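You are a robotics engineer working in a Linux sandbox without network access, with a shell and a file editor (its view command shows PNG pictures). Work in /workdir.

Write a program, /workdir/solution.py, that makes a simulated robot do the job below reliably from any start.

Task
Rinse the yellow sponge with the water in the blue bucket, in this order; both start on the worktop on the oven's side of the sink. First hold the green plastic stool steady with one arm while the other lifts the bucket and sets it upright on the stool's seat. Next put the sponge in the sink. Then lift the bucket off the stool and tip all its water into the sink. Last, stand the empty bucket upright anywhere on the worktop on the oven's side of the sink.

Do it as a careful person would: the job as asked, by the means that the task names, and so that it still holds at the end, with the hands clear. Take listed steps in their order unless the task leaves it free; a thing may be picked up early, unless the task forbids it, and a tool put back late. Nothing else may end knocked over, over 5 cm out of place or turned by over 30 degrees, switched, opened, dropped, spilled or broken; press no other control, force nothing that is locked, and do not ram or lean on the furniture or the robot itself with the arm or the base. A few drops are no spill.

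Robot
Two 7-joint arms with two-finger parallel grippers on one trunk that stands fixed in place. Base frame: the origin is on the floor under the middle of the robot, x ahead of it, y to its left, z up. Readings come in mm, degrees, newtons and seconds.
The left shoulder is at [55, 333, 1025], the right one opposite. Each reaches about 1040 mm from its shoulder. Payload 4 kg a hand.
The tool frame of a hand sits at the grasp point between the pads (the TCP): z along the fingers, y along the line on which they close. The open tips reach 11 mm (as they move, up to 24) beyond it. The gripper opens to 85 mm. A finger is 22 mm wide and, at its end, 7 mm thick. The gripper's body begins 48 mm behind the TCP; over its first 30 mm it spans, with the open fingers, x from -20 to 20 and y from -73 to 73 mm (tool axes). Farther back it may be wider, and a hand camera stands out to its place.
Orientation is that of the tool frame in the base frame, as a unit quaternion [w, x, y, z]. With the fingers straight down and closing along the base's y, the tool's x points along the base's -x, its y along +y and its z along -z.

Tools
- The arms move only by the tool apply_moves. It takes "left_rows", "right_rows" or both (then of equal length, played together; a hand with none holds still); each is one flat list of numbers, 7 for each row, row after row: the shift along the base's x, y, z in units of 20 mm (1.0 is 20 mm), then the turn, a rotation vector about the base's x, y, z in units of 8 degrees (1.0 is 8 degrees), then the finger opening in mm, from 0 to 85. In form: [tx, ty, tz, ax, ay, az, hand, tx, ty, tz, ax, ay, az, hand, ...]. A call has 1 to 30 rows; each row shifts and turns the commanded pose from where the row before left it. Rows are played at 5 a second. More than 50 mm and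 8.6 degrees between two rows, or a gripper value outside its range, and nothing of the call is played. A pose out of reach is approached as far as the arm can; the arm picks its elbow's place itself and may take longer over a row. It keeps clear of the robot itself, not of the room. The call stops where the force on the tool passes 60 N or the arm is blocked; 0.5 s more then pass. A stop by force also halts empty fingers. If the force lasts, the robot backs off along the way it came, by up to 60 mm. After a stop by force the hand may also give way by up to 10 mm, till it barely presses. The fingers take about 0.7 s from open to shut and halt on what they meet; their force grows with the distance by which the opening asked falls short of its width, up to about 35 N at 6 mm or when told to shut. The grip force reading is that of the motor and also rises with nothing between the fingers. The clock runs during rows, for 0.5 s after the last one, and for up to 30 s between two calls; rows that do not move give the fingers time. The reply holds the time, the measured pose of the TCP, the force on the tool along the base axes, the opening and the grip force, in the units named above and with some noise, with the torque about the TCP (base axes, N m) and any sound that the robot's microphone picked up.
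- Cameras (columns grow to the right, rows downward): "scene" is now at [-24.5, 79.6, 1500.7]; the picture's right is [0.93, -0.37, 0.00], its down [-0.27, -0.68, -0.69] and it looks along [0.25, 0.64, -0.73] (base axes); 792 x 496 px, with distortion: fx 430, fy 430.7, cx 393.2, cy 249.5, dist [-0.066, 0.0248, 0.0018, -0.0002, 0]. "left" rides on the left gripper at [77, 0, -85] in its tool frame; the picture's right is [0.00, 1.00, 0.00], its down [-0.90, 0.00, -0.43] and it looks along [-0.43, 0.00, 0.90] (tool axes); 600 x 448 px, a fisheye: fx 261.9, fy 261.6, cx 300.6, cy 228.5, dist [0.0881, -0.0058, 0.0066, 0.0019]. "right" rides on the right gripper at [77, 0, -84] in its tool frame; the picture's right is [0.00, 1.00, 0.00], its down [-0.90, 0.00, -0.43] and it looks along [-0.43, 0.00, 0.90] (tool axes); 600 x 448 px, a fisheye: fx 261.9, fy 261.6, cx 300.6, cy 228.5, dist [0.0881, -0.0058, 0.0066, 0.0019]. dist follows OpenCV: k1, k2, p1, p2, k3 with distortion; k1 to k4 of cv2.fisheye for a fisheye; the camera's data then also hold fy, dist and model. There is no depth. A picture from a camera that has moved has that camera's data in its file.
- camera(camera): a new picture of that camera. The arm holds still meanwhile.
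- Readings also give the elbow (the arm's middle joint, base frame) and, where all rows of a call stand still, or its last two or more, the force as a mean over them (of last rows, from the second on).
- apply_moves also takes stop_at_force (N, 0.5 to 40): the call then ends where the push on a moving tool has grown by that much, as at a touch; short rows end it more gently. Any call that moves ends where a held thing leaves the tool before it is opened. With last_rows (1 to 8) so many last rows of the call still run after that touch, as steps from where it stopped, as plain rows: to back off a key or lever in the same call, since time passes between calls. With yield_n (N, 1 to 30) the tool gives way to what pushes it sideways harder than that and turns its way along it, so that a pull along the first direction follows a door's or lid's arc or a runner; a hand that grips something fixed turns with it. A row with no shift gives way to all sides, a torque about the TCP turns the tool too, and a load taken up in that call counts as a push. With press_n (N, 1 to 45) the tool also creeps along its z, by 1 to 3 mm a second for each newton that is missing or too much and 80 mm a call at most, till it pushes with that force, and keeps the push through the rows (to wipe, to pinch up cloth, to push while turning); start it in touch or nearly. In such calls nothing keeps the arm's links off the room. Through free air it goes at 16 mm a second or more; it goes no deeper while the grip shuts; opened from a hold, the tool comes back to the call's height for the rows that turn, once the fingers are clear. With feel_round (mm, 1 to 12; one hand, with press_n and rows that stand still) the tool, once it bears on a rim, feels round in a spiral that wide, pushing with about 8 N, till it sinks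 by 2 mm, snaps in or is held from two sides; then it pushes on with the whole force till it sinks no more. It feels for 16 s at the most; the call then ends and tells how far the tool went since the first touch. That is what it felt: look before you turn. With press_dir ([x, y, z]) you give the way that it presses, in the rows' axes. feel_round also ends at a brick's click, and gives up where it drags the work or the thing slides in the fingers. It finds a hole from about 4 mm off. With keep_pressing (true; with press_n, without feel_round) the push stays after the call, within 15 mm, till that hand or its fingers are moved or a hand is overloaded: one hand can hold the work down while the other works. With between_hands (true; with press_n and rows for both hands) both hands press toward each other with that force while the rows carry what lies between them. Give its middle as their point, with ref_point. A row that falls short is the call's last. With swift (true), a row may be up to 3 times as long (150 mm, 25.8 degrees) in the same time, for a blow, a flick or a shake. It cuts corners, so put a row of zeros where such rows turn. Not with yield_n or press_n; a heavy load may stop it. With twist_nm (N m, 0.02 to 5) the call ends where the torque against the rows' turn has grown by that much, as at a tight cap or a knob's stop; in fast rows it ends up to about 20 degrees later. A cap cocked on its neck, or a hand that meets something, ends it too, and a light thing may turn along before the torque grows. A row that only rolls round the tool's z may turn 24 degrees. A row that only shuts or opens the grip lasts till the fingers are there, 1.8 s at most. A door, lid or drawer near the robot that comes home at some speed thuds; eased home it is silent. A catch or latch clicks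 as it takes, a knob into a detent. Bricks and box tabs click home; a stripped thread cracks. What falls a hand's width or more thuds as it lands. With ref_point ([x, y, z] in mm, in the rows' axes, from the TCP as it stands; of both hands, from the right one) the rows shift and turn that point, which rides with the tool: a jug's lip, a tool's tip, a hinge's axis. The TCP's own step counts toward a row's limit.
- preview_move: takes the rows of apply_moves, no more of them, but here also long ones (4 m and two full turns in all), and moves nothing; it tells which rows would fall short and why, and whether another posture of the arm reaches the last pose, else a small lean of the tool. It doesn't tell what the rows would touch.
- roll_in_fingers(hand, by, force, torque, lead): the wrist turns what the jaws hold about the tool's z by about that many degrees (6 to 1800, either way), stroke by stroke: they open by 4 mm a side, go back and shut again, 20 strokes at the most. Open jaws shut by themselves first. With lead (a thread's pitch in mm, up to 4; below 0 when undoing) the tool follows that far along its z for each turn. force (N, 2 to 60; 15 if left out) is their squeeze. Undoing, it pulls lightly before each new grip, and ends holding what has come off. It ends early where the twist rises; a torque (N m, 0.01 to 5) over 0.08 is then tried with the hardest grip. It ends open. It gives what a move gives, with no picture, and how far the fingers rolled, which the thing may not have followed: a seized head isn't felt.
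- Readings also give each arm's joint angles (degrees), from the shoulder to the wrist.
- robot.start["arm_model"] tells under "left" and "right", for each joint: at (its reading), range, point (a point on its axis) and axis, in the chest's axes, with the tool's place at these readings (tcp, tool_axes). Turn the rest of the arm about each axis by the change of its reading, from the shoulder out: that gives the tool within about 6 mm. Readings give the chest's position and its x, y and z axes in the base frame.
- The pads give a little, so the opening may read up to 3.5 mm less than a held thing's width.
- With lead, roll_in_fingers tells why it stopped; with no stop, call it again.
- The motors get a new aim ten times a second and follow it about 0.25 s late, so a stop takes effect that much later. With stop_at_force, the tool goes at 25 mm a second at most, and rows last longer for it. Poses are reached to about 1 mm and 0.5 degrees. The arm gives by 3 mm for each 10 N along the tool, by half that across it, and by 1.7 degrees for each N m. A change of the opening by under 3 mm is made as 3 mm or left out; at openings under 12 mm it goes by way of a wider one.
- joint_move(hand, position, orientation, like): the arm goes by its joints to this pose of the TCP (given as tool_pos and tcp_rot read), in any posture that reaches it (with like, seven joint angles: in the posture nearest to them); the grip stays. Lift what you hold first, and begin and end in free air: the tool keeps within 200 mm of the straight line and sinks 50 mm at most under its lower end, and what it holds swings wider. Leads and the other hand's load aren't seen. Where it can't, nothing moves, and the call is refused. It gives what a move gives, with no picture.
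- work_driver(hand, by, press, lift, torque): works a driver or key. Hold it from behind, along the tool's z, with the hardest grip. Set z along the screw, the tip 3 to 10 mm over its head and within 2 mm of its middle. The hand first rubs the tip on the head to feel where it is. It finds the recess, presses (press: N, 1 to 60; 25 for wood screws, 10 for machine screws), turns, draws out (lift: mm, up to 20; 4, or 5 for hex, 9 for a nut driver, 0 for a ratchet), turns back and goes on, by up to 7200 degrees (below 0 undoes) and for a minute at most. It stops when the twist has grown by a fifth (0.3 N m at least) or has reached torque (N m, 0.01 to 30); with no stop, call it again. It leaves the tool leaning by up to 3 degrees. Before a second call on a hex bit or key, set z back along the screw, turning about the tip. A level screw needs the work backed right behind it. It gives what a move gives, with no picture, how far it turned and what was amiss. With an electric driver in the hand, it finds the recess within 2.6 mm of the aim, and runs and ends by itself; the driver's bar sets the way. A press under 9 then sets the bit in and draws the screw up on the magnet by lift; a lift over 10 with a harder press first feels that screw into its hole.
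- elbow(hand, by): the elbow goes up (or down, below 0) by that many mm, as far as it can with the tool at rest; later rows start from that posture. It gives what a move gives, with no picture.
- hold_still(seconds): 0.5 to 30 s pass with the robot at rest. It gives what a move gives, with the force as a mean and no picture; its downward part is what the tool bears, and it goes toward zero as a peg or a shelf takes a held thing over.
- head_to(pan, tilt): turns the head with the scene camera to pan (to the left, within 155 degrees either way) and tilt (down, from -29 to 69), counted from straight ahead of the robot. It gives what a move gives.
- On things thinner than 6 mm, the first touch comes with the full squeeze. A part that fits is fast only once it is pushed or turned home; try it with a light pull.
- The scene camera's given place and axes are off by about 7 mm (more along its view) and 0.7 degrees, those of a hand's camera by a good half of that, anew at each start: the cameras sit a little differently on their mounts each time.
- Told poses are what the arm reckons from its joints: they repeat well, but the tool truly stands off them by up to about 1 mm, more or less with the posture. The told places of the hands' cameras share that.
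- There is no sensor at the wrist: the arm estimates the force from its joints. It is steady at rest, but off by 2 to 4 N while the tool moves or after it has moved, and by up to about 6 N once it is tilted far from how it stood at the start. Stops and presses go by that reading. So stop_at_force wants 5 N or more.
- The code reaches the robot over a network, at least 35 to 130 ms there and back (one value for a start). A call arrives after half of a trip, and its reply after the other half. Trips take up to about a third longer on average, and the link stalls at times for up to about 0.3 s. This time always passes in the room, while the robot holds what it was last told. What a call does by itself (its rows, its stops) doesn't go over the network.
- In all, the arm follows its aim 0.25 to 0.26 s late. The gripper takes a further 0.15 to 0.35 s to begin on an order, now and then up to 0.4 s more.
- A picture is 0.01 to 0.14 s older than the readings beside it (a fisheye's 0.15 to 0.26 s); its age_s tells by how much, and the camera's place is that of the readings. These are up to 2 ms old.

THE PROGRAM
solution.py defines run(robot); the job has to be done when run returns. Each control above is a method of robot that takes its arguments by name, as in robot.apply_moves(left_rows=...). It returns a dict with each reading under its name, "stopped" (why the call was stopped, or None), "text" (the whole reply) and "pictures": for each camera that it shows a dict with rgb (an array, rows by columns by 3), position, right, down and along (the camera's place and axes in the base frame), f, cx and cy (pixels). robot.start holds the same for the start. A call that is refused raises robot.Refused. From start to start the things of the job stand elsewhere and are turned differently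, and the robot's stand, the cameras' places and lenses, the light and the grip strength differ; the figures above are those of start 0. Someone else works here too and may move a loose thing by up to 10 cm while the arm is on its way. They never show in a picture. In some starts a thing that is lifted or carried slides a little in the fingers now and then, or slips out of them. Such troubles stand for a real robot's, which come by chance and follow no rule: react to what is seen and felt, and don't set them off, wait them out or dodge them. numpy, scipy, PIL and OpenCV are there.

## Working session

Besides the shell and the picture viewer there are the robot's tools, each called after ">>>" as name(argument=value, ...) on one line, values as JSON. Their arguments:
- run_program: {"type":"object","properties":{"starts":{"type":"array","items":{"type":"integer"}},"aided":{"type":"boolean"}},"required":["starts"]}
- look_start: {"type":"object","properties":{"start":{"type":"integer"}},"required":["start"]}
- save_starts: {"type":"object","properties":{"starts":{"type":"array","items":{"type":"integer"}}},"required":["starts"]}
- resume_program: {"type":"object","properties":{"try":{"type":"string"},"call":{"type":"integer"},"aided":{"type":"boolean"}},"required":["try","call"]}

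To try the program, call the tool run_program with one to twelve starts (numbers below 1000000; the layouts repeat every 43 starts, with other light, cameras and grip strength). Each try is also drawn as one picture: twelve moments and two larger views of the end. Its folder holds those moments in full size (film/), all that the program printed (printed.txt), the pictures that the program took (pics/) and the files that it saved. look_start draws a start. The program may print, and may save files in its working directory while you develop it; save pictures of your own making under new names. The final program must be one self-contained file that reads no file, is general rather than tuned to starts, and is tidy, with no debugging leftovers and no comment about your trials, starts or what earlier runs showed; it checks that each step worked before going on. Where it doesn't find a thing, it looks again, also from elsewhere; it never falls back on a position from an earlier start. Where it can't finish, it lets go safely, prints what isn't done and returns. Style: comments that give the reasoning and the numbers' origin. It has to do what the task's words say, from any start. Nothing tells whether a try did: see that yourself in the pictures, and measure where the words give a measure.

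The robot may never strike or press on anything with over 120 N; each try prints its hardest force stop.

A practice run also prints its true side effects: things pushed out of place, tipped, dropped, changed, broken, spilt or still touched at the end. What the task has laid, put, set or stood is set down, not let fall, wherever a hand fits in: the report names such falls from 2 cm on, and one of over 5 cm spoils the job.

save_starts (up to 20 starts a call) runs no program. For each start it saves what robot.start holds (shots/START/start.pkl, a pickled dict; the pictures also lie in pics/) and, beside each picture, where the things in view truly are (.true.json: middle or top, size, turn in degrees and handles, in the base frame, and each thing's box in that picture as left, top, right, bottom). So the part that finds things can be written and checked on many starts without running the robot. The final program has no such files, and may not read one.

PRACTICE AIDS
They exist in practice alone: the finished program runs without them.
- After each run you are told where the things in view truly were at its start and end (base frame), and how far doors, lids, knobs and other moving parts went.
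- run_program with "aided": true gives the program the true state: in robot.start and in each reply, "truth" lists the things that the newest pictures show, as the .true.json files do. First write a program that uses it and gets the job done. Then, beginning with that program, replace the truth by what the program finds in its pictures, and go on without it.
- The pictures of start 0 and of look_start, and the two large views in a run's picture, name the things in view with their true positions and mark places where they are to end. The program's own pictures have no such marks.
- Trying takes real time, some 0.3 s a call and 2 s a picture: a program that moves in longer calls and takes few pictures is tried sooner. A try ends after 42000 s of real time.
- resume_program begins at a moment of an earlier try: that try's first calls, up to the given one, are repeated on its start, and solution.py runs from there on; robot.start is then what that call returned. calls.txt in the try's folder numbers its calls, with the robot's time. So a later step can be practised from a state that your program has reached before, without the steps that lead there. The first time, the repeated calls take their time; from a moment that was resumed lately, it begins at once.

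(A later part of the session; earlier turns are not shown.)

```bash
cd /workdir; ls; wc -l src/*.py aided.py e6.py dev.py
```

```text
aided.py
dev.py
e1.py
e2.py
e3.py
e4.py
e5.py
e6.py
geo.py
kin.py
mont.py
ov.py
pics
rect.py
runs
shots
solution.py
src
start0
t1.py
t2.py
t3.py
t4.py
t5.py
t6.py
t7.py
t8.py
tab.py
tab2.py
v
xlib.py
  194 src/10_arms.py
  222 src/20_room.py
  160 src/30_search.py
  396 src/40_plans.py
  119 src/50_body.py
  279 src/60_sight.py
  144 aided.py
   26 e6.py
   30 dev.py
 1570 total
```

```bash
cd /workdir; cat src/10_arms.py src/20_room.py
```

```text
from collections import namedtuple
from dataclasses import dataclass, replace

import numpy as np
import cv2
from scipy import ndimage
from scipy.optimize import least_squares, minimize
from scipy.spatial.transform import Rotation

# ----------------------------------------------------------------------------
# Small geometry helpers. Lengths are in mm and angles in radians; all of them
# work on stacks of vectors or matrices.
# ----------------------------------------------------------------------------
DEG = np.pi / 180
UP = np.array([0.0, 0.0, 1.0])


def turn(axis, angle):
    """Rotation matrices about the x (0), y (1) or z (2) axis."""
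    i, j = (axis + 1) % 3, (axis + 2) % 3
    R = np.zeros(np.shape(angle) + (3, 3))
    R[..., axis, axis] = 1
    R[..., i, i] = R[..., j, j] = np.cos(angle)
    R[..., j, i] = np.sin(angle)
    R[..., i, j] = -R[..., j, i]
    return R


def rot_y(angle):
    return turn(1, angle)


def rot_z(angle):
    return turn(2, angle)


def inverse(R):
    return np.swapaxes(R, -1, -2)


def apply(R, v):
    return (R @ np.asarray(v, float)[..., None])[..., 0]


def length(v):
    return np.sqrt(np.einsum("...i,...i", v, v))


def unit(v):
    v = np.asarray(v, float)
    return v / np.maximum(length(v), 1e-9)[..., None]


def wrap(angle, period=2 * np.pi):
    return (angle + period / 2) % period - period / 2


def vec(x, y, z):
    return np.stack(np.broadcast_arrays(x, y, z), -1).astype(float)


def ring(radius, z, count):
    a = np.arange(count) * 2 * np.pi / count
    return vec(radius * np.cos(a), radius * np.sin(a), z)


def lattice(*axes):
    return np.stack(np.meshgrid(*axes), -1).reshape(-1, len(axes))


def axes_from(z, x):
    """The frame with this z axis whose x axis lies nearest to the given one."""
    z = unit(z)
    x = unit(x - z * np.sum(x * z, -1, keepdims=True))
    return np.stack([x, np.cross(z, x), z], -1)


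# ----------------------------------------------------------------------------
# The arms. Link lengths, offsets and ranges are those of
# robot.start["arm_model"], turned back to the zero posture.
# ----------------------------------------------------------------------------
UPPER_ARM, FOREARM, HAND = 420.8, 314.4, 309.5
Q_LOW = np.array([-175, -126, -175, 2, -175, -117, -175]) * DEG
Q_HIGH = np.array([175, 126, 175, 145, 175, 117, 175]) * DEG
HALF_TURN = np.diag([-1.0, -1.0, 1.0])

# Spheres that cover the links, as seen in the cameras: (distance along the
# link, radius) for the arm and (x, y, z, radius) in the tool frame for the hand.
UPPER_SPHERES = np.array([[90, 60], [150, 52], [210, 48], [270, 52], [335, 60], [421, 70]], float)
FORE_SPHERES = np.array([[75, 58], [130, 48], [180, 42], [225, 42], [265, 48], [314, 55]], float)
HAND_SPHERES = np.array([
    [0, 0, -262, 48], [0, 0, -220, 41], [0, 0, -180, 41], [0, 0, -140, 44], [0, 0, -100, 42],
    [55, 26, -158, 26], [55, -26, -158, 26], [78, 0, -95, 25], [48, 0, -105, 22], [-45, 0, -100, 22],
], float)
HAND_PART, FINGER_PART = slice(12, 22), slice(22, 30)       # in the list of Arm.spheres


def finger_spheres(opening):
    """Pads, links and knuckles; the tips advance by 13 mm as the jaws shut."""
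    half, ahead = opening / 2, 13 * (1 - (opening / 85) ** 2)
    one = np.array([[0, half + 5, ahead + 1, 11], [0, half + 7, ahead - 18, 13],
                    [0, 0.85 * half + 19, ahead - 42, 20], [0, 0.45 * half + 33, -70, 24]])
    return np.concatenate([one, one * [1, -1, 1, 1]])


class Arm:
    """Kinematics of one arm; the two are mirror images of each other."""

    def __init__(self, name):
        self.name = name
        self.side = s = 1 if name == "left" else -1
        self.shoulder = np.array([60.0, 330.0 * s, 1024.8])
        self.signs = np.array([-s, 1, s, 1, s, 1, s])

    def links(self, q):
        """Upper-arm, forearm and tool axes, then elbow, wrist and TCP."""
        a = q * self.signs
        upper = rot_z(a[..., 0]) @ rot_y(a[..., 1])
        twisted = upper @ rot_z(a[..., 2])
        fore = twisted @ rot_y(a[..., 3])
        tool = fore @ rot_z(a[..., 4]) @ rot_y(a[..., 5]) @ rot_z(a[..., 6] + np.pi)
        elbow = self.shoulder + 11.8 * self.side * upper[..., 1] + UPPER_ARM * upper[..., 2]
        wrist = elbow - 12.8 * self.side * twisted[..., 1] + FOREARM * fore[..., 2]
        return upper, fore, tool, elbow, wrist, wrist + HAND * tool[..., 2]

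    def pose(self, q):
        links = self.links(q)
        return links[5], links[2]

    def _wrist_angles(self, fore, R, flip):
        M = inverse(fore) @ R @ HALF_TURN
        return (np.arctan2(flip * M[..., 1, 2], flip * M[..., 0, 2]),
                flip * np.arccos(np.clip(M[..., 2, 2], -1, 1)),
                np.arctan2(flip * M[..., 2, 1], -flip * M[..., 2, 0]))

    def with_tool_axes(self, q, R):
        """The same shoulder and elbow, with the wrist bent to give the tool these axes."""
        out = q.copy()
        angles = self._wrist_angles(self.links(q)[1], R, np.where(q[..., 5] < 0, -1, 1))
        out[..., 4:] = np.stack(angles, -1) * self.signs[4:]
        return out

    def solve(self, p, R, swivel, shoulder_flip, wrist_flip):
        """Joints for a tool pose; out of reach, the arm stretches towards it.

        swivel turns the elbow about the shoulder-wrist line (0 is elbow up).
        The 12 mm link offsets are worked in by iteration.
        """
        wrist, offset = p - HAND * R[..., 2], 0.0
        for _ in range(4):
            span = wrist - self.shoulder - offset
            dist = length(span)
            n = span / dist[..., None]
            top = unit(UP - n * n[..., 2:])
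            out = top * np.cos(swivel)[..., None] + np.cross(n, top) * np.sin(swivel)[..., None]
            c = np.clip((UPPER_ARM ** 2 + dist ** 2 - FOREARM ** 2) / (2 * UPPER_ARM * dist), -1, 1)
            u = n * c[..., None] + out * np.sqrt(1 - c * c)[..., None]
            a1 = np.arctan2(shoulder_flip * u[..., 1], shoulder_flip * u[..., 0])
            a2 = shoulder_flip * np.arccos(np.clip(u[..., 2], -1, 1))
            upper = rot_z(a1) @ rot_y(a2)
            f = apply(inverse(upper), unit(span - UPPER_ARM * u))
            a3, a4 = np.arctan2(f[..., 1], f[..., 0]), np.arccos(np.clip(f[..., 2], -1, 1))
            twisted = upper @ rot_z(a3)
            offset = self.side * (11.8 * upper[..., 1] - 12.8 * twisted[..., 1])
        q = np.stack([a1, a2, a3, a4, *self._wrist_angles(twisted @ rot_y(a4), R, wrist_flip)], -1)
        return q * self.signs

    def swivel(self, q):
        upper, fore = self.links(q)[:2]
        n = unit(UPPER_ARM * upper[..., 2] + FOREARM * fore[..., 2])
        top = unit(UP - n * n[..., 2:])
        return np.arctan2(np.sum(upper[..., 2] * np.cross(n, top), -1), np.sum(upper[..., 2] * top, -1))

    def spheres(self, q, opening):
        """Centres and radii: 6 on the upper arm, 6 on the forearm, 10 on the hand, 8 on the fingers."""
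        upper, fore, tool, elbow, _, tcp = self.links(q)
        hand = np.concatenate([HAND_SPHERES, finger_spheres(opening)])
        centres = np.concatenate([
            self.shoulder + 6 * self.side * upper[..., None, :, 1] + UPPER_SPHERES[:, :1] * upper[..., None, :, 2],
            elbow[..., None, :] + FORE_SPHERES[:, :1] * fore[..., None, :, 2]
            - 12.8 * self.side * fore[..., None, :, 1],
            tcp[..., None, :] + hand[:, :3] @ inverse(tool)], -2)
        return centres, np.concatenate([UPPER_SPHERES[:, 1], FORE_SPHERES[:, 1], hand[:, 3]])


def joint_room(q):
    return np.minimum(q - Q_LOW, Q_HIGH - q).min(-1)


ARMS = {name: Arm(name) for name in ("left", "right")}


def other_arm(arm):
    return ARMS["left" if arm.name == "right" else "right"]


# ----------------------------------------------------------------------------
# Shapes of the things, measured in rectified camera pictures. Where they stand
# is found anew in every run.
# ----------------------------------------------------------------------------
WORKTOP_Z, SINK_FLOOR_Z, SEAT_Z = 910.0, 740.0, 450.0
SINK_HALF = np.array([222.0, 176.0])            # the bowl's opening
BUCKET_HEIGHT, RIM_RADIUS, BASE_RADIUS = 265.0, 142.0, 100.0
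SEAT_HALF = 143.0
SPONGE_SIZE = np.array([90.0, 60.0, 30.0])


def leg_half_width(z):
    """Half the stool's width over its splayed legs, at height z."""
    return 178 - 0.092 * z


def with_radius(points, radius):
    return np.c_[points, np.full(len(points), float(radius))]


# The bucket as spheres, from the middle of its base. The top ring takes in the bail.
BUCKET_TOP = np.concatenate([with_radius(ring(127, 245, 24), 25), with_radius(ring(72, 195, 10), 60)])
BUCKET_SPHERES = np.concatenate([BUCKET_TOP, [[0, 0, 130, 118]], with_radius(ring(62, 55, 9), 48),
                                 with_radius(ring(88, 12, 16), 15)])


class Place:
    """A position and a heading on the floor plan."""

    def __init__(self, x, y, yaw=0.0):
        self.origin, self.yaw = np.array([x, y, 0.0]), float(yaw)
        self.axes = rot_z(self.yaw)

    def to_base(self, points):
        return np.asarray(points, float) @ self.axes.T + self.origin

    def to_local(self, points):
        return (points - self.origin) @ self.axes

    def gap(self, other):
        return float(length(self.origin - other.origin))


def boxes(*rows):
    """Rows of (low corner, high corner, rounding radius)."""
    return np.array([[*low, *high, radius] for low, high, radius in rows], float)


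ROBOT_BOXES = boxes(
    ((-80, -457, 690), (160, 457, 740), 0),         # mounting plate
    ((0, 0, 0), (0, 0, 640), 90),                   # column
    ((-200, -200, 0), (200, 200, 140), 0),          # its foot
    ((-55, 0, 740), (-55, 0, 1420), 28),            # mast
    ((-45, 0, 1520), (-45, 0, 1540), 100))          # head, at any pan

# The kitchen's frame: origin under the middle of the sink, x to the right along
# the worktop, y towards the wall.
COUNTER_BOXES = boxes(
    ((-958, -288, 0), (-222, 400, 913), 0), ((222, -288, 0), (1240, 400, 913), 0),      # round the sink
    ((-222, -288, 0), (222, -176, 913), 0), ((-222, 176, 0), (222, 400, 913), 0),
    ((-222, -176, 0), (222, 176, 740), 0), ((-958, -303, 865), (1240, -280, 913), 0),   # its floor, front edge
    ((-800, -325, 330), (-560, -280, 835), 0), ((-60, -325, 540), (60, -280, 740), 0),  # handles
    ((650, -325, 650), (1240, -280, 850), 0))
KITCHEN_BOXES = boxes(
    ((-2500, 303, 0), (2500, 900, 2500), 0), ((1240, -2500, 0), (2000, 900, 2500), 0),  # walls
    ((-2000, -520, 0), (-1010, 400, 1310), 0),      # oven with its handles
    ((270, 80, 1350), (1300, 400, 1650), 0), ((340, 130, 1190), (430, 400, 1350), 0),   # shelf, bracket
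    ((440, -260, 910), (1240, 400, 980), 0), ((440, 30, 910), (1240, 400, 1180), 0),    # things right of the sink
    ((-958, -30, 910), (-680, 400, 1030), 0), ((-958, -303, 910), (-720, 400, 935), 0),  # bowl, scale
    ((-10, 225, 910), (65, 245, 1050), 22))         # tap body and lever
_arc = np.linspace(0, np.pi, 13)
TAP_SPHERES = with_radius(np.concatenate([
    vec(0, 235, np.arange(1060, 1160, 25)), vec(0, 140 + 95 * np.cos(_arc), 1160 + 95 * np.sin(_arc)),
    [[0, 45, 1142]]]), 18)
STOOL_BOXES = boxes(((-128, -128, 350), (128, 128, 432), 18), ((-145, -145, 200), (145, 145, 330), 15),
                    ((-165, -165, 0), (165, 165, 190), 15))
ANY_STOOL = boxes(((-2000, -2000, 0), (2000, 2000, SEAT_Z), 0))
ANY_BUCKET = boxes(((-800, -370, WORKTOP_Z), (-230, 290, WORKTOP_Z + BUCKET_HEIGHT), 0))
ORIGIN = Place(0, 0)


class Solid:
    """An obstacle: rounded boxes and spheres in the frame of a Place."""

    def __init__(self, place, box_rows=(), spheres=None):
        self.place, self.boxes, self.spheres = place, np.float32(box_rows), spheres

    def distance(self, points):
        p = self.place.to_local(points).reshape(-1, 3).astype(np.float32)
        best = np.full(len(p), 1e4, np.float32)
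        x, y, z = np.ascontiguousarray(p.T)
        for x0, y0, z0, x1, y1, z1, radius in self.boxes:
            d2 = (x - x.clip(x0, x1)) ** 2 + (y - y.clip(y0, y1)) ** 2 + (z - z.clip(z0, z1)) ** 2
            np.minimum(best, np.sqrt(d2) - radius, out=best)
        if self.spheres is not None:
            c, r = np.float32(self.spheres[:, :3]), np.float32(self.spheres[:, 3:])
            d2 = (c * c).sum(1)[:, None] - 2 * c @ p.T + (p * p).sum(1)
            np.minimum(best, (np.sqrt(np.abs(d2)) - r).min(0), out=best)
        return best.reshape(points.shape[:-1])


def arm_base(arm):
    x, y, z = arm.shoulder
    return Solid(ORIGIN, boxes(((x, y, 740), (x, y, z - 40), 50), ((x, y, z), (x, y, z), 66)))


def arm_solid(arm, q, opening):
    if q is None:
        return arm_base(arm)
    centres, radii = arm.spheres(q, opening)
    return Solid(ORIGIN, arm_base(arm).boxes, np.c_[centres, radii])


def standing_bucket(place, z):
    rows = [with_radius(ring(126, z + 240, 30), 28), with_radius(ring(70, z + 205, 10), 62),
            with_radius(ring(60, z + 150, 12), 68), with_radius(ring(55, z + 55, 10), 55)]
    return Solid(place, spheres=np.concatenate(rows))


@dataclass
class Scene:
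    """What is known of the room, and how the arms stand. A thing not yet found is None."""
    q: dict
    opening: dict
    kitchen: Place = None
    stool: Place = None
    sponge: Place = None        # its heading runs along its length
    bucket: Place = None        # its heading points at the resting bail
    bucket_z: float = WORKTOP_Z
    reserved: np.ndarray = None     # spheres round space that is to be kept free

    def with_arm(self, arm, q, opening=85):
        """A copy in which the arm stands otherwise, or with q None is out of the way."""
        return replace(self, q={**self.q, arm.name: q}, opening={**self.opening, arm.name: opening})

    def robot_spheres(self):
        """Both arms with their stands and the plate, to blank them out of pictures."""
        rows = [with_radius(vec(*lattice((-30, 40, 110), np.arange(-410, 411, 41)).T, 715), 58)]
        for name, arm in ARMS.items():
            rows.append(np.column_stack(arm.spheres(self.q[name], self.opening[name])))
            rows.append(with_radius(arm.shoulder - np.arange(0, 280, 40)[:, None] * UP, 60))
        return np.concatenate(rows)

    def solids(self, arm):
        """Everything that this arm could hit, by name."""
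        other = other_arm(arm)
        solids = {"robot": Solid(ORIGIN, ROBOT_BOXES), "counter": Solid(self.kitchen, COUNTER_BOXES),
                  "kitchen": Solid(self.kitchen, KITCHEN_BOXES, TAP_SPHERES),
                  "arm": arm_solid(other, self.q[other.name], self.opening[other.name])}
        # Till a thing is found, all the space where it might stand counts as taken.
        solids["stool"] = Solid(self.stool, STOOL_BOXES) if self.stool else Solid(ORIGIN, ANY_STOOL)
        solids["bucket"] = (standing_bucket(self.bucket, self.bucket_z) if self.bucket
                            else Solid(self.kitchen, ANY_BUCKET))
        if self.reserved is not None:
            solids["reserved"] = Solid(ORIGIN, spheres=self.reserved)
        return solids


class Mover:
    """One arm, with what it holds, among obstacles: tells how much room a posture has.

    load: spheres in the tool frame. without: solids left out. near: solids that the fingers
    may touch, each with the mm by which the rest of the hand may come closer than to others.
    level: the direction in the tool frame that has to keep pointing up.
    """
    MM_PER_RADIAN = 5 / DEG             # a joint 6 degrees from its end counts like 30 mm of room
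    LEVEL_SLACK = 15 * DEG              # which leaves the load 8 degrees of sway at 35 mm of room

    def __init__(self, scene, arm, opening, load=None, without=(), near=None, level=None):
        self.arm, self.opening, self.load, self.near, self.level = arm, opening, load, near or {}, level
        self.solids = {name: solid for name, solid in scene.solids(arm).items() if name not in without}
        self.base = arm_base(arm)

    def room(self, q):
        flat = q.reshape(-1, 7)
        parts = [self._room(flat[i:i + 400]) for i in range(0, len(flat), 400)]
        return np.concatenate(parts or [[]]).reshape(q.shape[:-1])

    def spheres(self, q):
        centres, radii = self.arm.spheres(q, self.opening)
        if self.load is None:
            return centres, radii
        # Heights are known much better than places, so a load may pass 15 mm lower.
        p, R = self.arm.pose(q)
        load = p[..., None, :] + self.load[:, :3] @ inverse(R) + 15 * UP
        return np.concatenate([centres, load], -2), np.r_[radii, self.load[:, 3]]

    def swept(self, path):
        """Spheres round the space that the arm and its load take at these postures."""
        centres, radii = self.spheres(np.array(path))
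        return np.c_[centres.reshape(-1, 3), np.tile(radii, len(path))]

    def _room(self, q):
        centres, radii = self.spheres(q)
        room = joint_room(q) * self.MM_PER_RADIAN
        if self.level is not None:
            sway = np.arccos(np.clip(self.arm.pose(q)[1][:, 2] @ self.level, -1, 1))
            room = np.minimum(room, (self.LEVEL_SLACK - sway) * self.MM_PER_RADIAN)
        for name, solid in self.solids.items():
            gaps = solid.distance(centres) - radii
            if name in self.near:
                gaps[:, HAND_PART] += self.near[name]
                gaps[:, FINGER_PART] = np.inf
            room = np.minimum(room, gaps.min(1))
        room = np.minimum(room, (self.base.distance(centres[:, 6:]) - radii[6:]).min(1))
        # The hand against its own upper arm, and the load against the forearm too.
        for own, first in ((slice(0, 5), HAND_PART.start + 1), (slice(5, 11), FINGER_PART.stop)):
            if first < len(radii):
                gaps = length(centres[:, own, None] - centres[:, None, first:]) - radii[own, None] - radii[first:]
                room = np.minimum(room, gaps.min((1, 2)))
        return room

    def levelled(self, q):
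        """The postures with the wrist bent so that the load hangs as it should."""
        if self.level is None:
            return q
        R = self.arm.pose(q)[1]
        up = apply(R, self.level)
        back = unit(np.cross(up, UP)) * np.arccos(np.clip(up[..., 2:], -1, 1))
        return self.arm.with_tool_axes(q, Rotation.from_rotvec(back).as_matrix() @ R)
```

```bash
cd /workdir; cat src/30_search.py src/50_body.py
```

```text
# ----------------------------------------------------------------------------
# Searching: strokes (short runs of tool poses) and routes (ways between them).
# ----------------------------------------------------------------------------
PLENTY = 40.0       # mm of room that covers the errors of sight (15) and of the spheres (10) well
RANDOM = np.random.default_rng(0)
LEVERS = np.array([800, 800, 500, 550, 300, 350, 200.0])    # mm that the hand sweeps for a radian of each joint

Stroke = namedtuple("Stroke", "score room q p R")


def between(x, low, high):
    return low + (high - low) * x


def either(x):
    return np.where(x < 0.5, -1.0, 1.0)


def sweep(a, b):
    """About how far the arm moves between two postures, in mm."""
    return length((a - b) * LEVERS)


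def find_strokes(shape, dims, movers, wrist_flip=None, samples=1500, rounds=3, plenty=PLENTY):
    """The best unlike strokes of a family, best first, by a shrinking random search.

    shape maps rows of dims numbers in 0..1 to (positions, axes, cost), with a pose for each
    mover. Four more numbers choose the posture. The score is the room, up to plenty, less the cost.
    """
    arm = movers[0].arm

    def evaluate(x, floor):
        p, R, cost = shape(x[:, :dims])
        swivel = between(x[:, -4:-3], -2.2, 2.2) + between(x[:, -3:-2], -0.3, 0.3) * np.linspace(0, 1, len(movers))
        flip = either(x[:, -1:]) if wrist_flip is None else wrist_flip
        q = arm.solve(p, R, swivel, either(x[:, -2:-1]), flip)
        # Reach to spare leaves room for corrections; a jump between poses betrays a singularity.
        spare = UPPER_ARM + FOREARM - length(p - HAND * R[..., 2] - arm.shoulder).max(1)
        jump = np.abs(np.diff(q, axis=1)).max((1, 2), initial=0)
        room = np.minimum(joint_room(q).min(1), 50 * DEG - jump) * Mover.MM_PER_RADIAN
        room = np.minimum(np.minimum(room, 3 * spare), plenty)
        cost = cost + 2 * np.abs(swivel[:, 0]) + 3 * np.abs(swivel[:, -1] - swivel[:, 0])
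        alive = np.argsort(cost - room)[:len(x) // 3]
        for k, mover in enumerate(movers):
            alive = alive[(room - cost)[alive] > floor]
            room[alive] = np.minimum(room[alive], mover.room(q[alive, k]))
        return [a[alive] for a in (x, room - cost, room, q, p, R)]

    pool = evaluate(RANDOM.random((samples, dims + 4)), -150)
    for k in range(rounds + 1):
        best = unlike(pool[3][:, 0], pool[1], 12)
        pool = [a[best] for a in pool]
        if k == rounds or not best or pool[1][0] < -120 * 0.6 ** k:
            break
        parents = pool[0][RANDOM.integers(len(best), size=samples // 4)]
        x = np.clip(parents + RANDOM.normal(size=parents.shape) * max(0.05 * 0.6 ** k, 0.004), 0, 1)
        pool = [np.concatenate(pair) for pair in zip(pool, evaluate(x, pool[1][-1] - 1))]
    return [Stroke(*row) for row in zip(*pool[1:]) if row[1] > 0]


def unlike(postures, scores, count):
    """Indices of the best postures that lie well apart."""
    left, chosen = np.argsort(-scores), []
    while len(left) and len(chosen) < count:
        chosen.append(left[0])
        left = left[sweep(postures[left], postures[left[0]]) > 300]
    return chosen


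class Router:
    """Ways in joint space between two postures: two random trees, then short cuts."""
    STEP, GRAIN = 260.0, 22.0       # mm of sweep: a tree's edge, and the spacing of the checks

    def __init__(self, mover, start, goal, need):
        self.mover, self.ends, self.need = mover, np.array([start, goal]), need
        self.end_room = mover.room(self.ends)

    def passes(self, q):
        """Close to a cramped end, less room will do."""
        eased = self.end_room - 3 + 0.04 * np.maximum(sweep(q[..., None, :], self.ends) - 60, 0)
        return self.mover.room(q) >= np.minimum(self.need, eased.min(-1))

    def clear(self, a, b):
        steps = int(np.max(sweep(a, b)) / self.GRAIN) + 2
        return self.passes(np.linspace(a, b, steps)[1:]).all(0)

    def find(self, rounds):
        if self.clear(*self.ends):
            return list(self.ends)
        trees = [(end[None], np.array([-1])) for end in self.ends]
        for k in range(2 * rounds):
            (nodes, parents), others = trees[k % 2], trees[1 - k % 2][0]
            aims = np.concatenate([others[-4:], self._samples(nodes, 20)])
            nearest = sweep(aims[:, None], nodes).argmin(1)
            a = nodes[nearest]
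            part = np.minimum(1, self.STEP * RANDOM.uniform(0.3, 1, len(a)) / np.maximum(sweep(a, aims), 1))
            b = self.mover.levelled(a + (aims - a) * part[:, None])
            good = np.flatnonzero((sweep(a, b) < 1.5 * self.STEP) & self.passes(b))
            if len(good):
                good = good[self.clear(a[good], b[good])]
            if not len(good):
                continue
            trees[k % 2] = np.concatenate([nodes, b[good]]), np.r_[parents, nearest[good]]
            gaps = sweep(b[good, None], others)
            mine, theirs = np.unravel_index(gaps.argmin(), gaps.shape)
            bridge = self._bridge(b[good[mine]], others[theirs])
            if bridge is not None:
                path = self._branch(trees[k % 2], len(nodes) + mine)[::-1] + bridge
                path += self._branch(trees[1 - k % 2], theirs)
                return self._shortened(path[::-1] if k % 2 else path)
        return None

    def _samples(self, nodes, count):
        """A third each: anywhere, about the straight way, and about the tree."""
        n = count // 3
        anywhere = RANDOM.uniform(Q_LOW, Q_HIGH, (n, 7))
        along = between(RANDOM.random((n, 1)), *self.ends) + RANDOM.normal(0, 0.6, (n, 7))
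        about = nodes[RANDOM.integers(len(nodes), size=n)] + RANDOM.normal(0, 0.3, (n, 7))
        return np.concatenate([anywhere, along, about])

    def _bridge(self, a, b):
        """The postures between a and b on a straight, levelled way, or None if it is blocked."""
        way = np.linspace(a, b, int(sweep(a, b) / self.STEP) + 2)
        if len(way) > 2:
            way[1:-1] = self.mover.levelled(way[1:-1])
        if sweep(way[1:], way[:-1]).max() < 2 * self.STEP and self.passes(way).all() \
                and self.clear(way[:-1], way[1:]).all():
            return list(way[1:-1])
        return None

    @staticmethod
    def _branch(tree, index):
        path = []
        while index >= 0:
            path.append(tree[0][index])
            index = tree[1][index]
        return path

    def _shortened(self, path):
        for _ in range(40):
            i, j = np.sort(RANDOM.choice(len(path), 2, replace=False))
            bridge = self._bridge(path[i], path[j]) if j > i + 1 else None
            if bridge is not None:
                path = path[:i + 1] + bridge + path[j:]
        kept = [0]
        while kept[-1] < len(path) - 1:
            i = kept[-1]
            kept.append(next(j for j in range(len(path) - 1, i, -1) if j == i + 1 or self.clear(path[i], path[j])))
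        return [path[i] for i in kept]


def find_route(mover, start, goal, needs=(35, 20), rounds=60):
    """Postures from start to goal with as much of the needed room as can be had, or None."""
    for need in needs:
        path = Router(mover, start, goal, need).find(rounds)
        if path:
            return path
    return None


# ----------------------------------------------------------------------------
# Moving the robot.
# ----------------------------------------------------------------------------
class Hitch(Exception):
    """A step did not work."""


class Body:
    """The robot's controls in terms of poses and postures; keeps the scene's arms up to date."""
    GUARD = 14      # N: well over the 6 N by which the force estimate may stray

    def __init__(self, robot):
        self.robot, self.readings = robot, {}
        self.scene = Scene({}, {name: 85 for name in ARMS})
        self._note(robot.start)

    def _note(self, reply):
        self.readings.update(reply)
        for name in ARMS:
            self.scene.q[name] = np.array(self.readings[name + "_joint angles"]) * DEG
        return reply

    def call(self, control, **arguments):
        return self._note(getattr(self.robot, control)(**arguments))

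    def pose(self, arm):
        w, x, y, z = self.readings[arm.name + "_tcp_rot"]
        return np.array(self.readings[arm.name + "_tool_pos"]), Rotation.from_quat([x, y, z, w]).as_matrix()

    def width(self, arm):
        return self.readings[arm.name + "_width"]

    def force(self, arm, seconds=0.6):
        return np.array(self.call("hold_still", seconds=seconds)[arm.name + "_ft_force"])

    def rows(self, arm, rows, **options):
        flat = [float(value) for row in rows for value in (*row, self.scene.opening[arm.name])]
        return self.call("apply_moves", **{arm.name + "_rows": flat}, **options)

    def grip(self, arm, opening):
        """Open or shut the jaws; gives the width at which they come to rest."""
        self.scene.opening[arm.name] = opening
        self.rows(arm, np.zeros((3, 6)))
        return self.width(arm)

    def glide(self, arm, positions, axes, pace=1.0, **options):
        """Straight lines through tool poses, at pace times 75 mm or 15 degrees a second.

        Tells whether the tool got to the last one.
        """
        p, R = self.pose(arm)
        rows = []
        for next_p, next_R in zip(positions, axes):
            step = np.r_[(next_p - p) / 20, Rotation.from_matrix(next_R @ R.T).as_rotvec() / (8 * DEG)]
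            count = int(max(length(step[:3]) / 0.75, length(step[3:]) / 0.375) / pace) + 1
            rows += [step / count] * count
            p, R = next_p, next_R
        for first in range(0, len(rows), 30):
            if self.rows(arm, rows[first:first + 30], **options)["stopped"]:
                return False
        now_p, now_R = self.pose(arm)
        return length(now_p - p) < 15 and Rotation.from_matrix(now_R @ R.T).magnitude() < 6 * DEG

    def follow(self, arm, path):
        """Go through postures by the joints; tells whether the arm kept to them."""
        for start, goal in zip(path, path[1:]):
            for q in self._legs(arm, start, goal):
                if not self._joint_move(arm, q):
                    print('OFF PATH', (self.scene.q[arm.name] / DEG).round(), (q / DEG).round())
                    return False
        return True

    def _legs(self, arm, start, goal):
        """Cut a way where joint_move would leave it: that allows 200 mm of bulge and 50 of sag."""
        way = arm.pose(np.linspace(start, goal, 15))[0]
        bulge = length(way - np.linspace(way[0], way[-1], 15)).max()
        if bulge < 140 and way[:, 2].min() > min(way[0, 2], way[-1, 2]) - 30:
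            return [goal]
        middle = (start + goal) / 2
        return self._legs(arm, start, middle) + self._legs(arm, middle, goal)

    def _joint_move(self, arm, q):
        if sweep(self.scene.q[arm.name], q) < 5:
            return True
        p, R = arm.pose(q)
        try:
            reply = self.call("joint_move", hand=arm.name, position=p.tolist(), like=(q / DEG).tolist(),
                              orientation=np.roll(Rotation.from_matrix(R).as_quat(), 1).tolist())
            if reply["stopped"]:
                print('STOPPED', reply["stopped"])
                return False
        except self.robot.Refused as e:
            print('REFUSED', e, (self.scene.q[arm.name] / DEG).round(), (q / DEG).round())
            if not self.glide(arm, *arm.pose(np.linspace(self.scene.q[arm.name], q, 8)[1:])):
                return False
        elbows = arm.links(np.array([self.scene.q[arm.name], q]))[3]
        return length(elbows[0] - elbows[1]) < 30 and sweep(self.scene.q[arm.name], q) < 400

    def travel(self, mover, goal):
        """Find a route to the posture and take it, anew if the arm strays; tells whether it arrived."""
        for _ in range(3):
            path = find_route(mover, self.scene.q[mover.arm.name], goal, needs=(35, 20, 8))
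            if path is None:
                print('NO ROUTE')
                return False
            if self.follow(mover.arm, path):
                return True
        return False

    def travel_empty(self, arm, goal):
        return self.travel(Mover(self.scene, arm, self.scene.opening[arm.name]), goal)

    def face(self, point):
        """Turn the head to a point; its camera sits about 1500 mm up, on the mast."""
        x, y, z = point - np.array([-50, 0, 1500])
        pan, tilt = np.arctan2(y, x) / DEG, np.arctan2(-z, np.hypot(x, y)) / DEG
        self.call("head_to", pan=float(np.clip(pan, -150, 150)), tilt=float(np.clip(tilt, -25, 68)))
```

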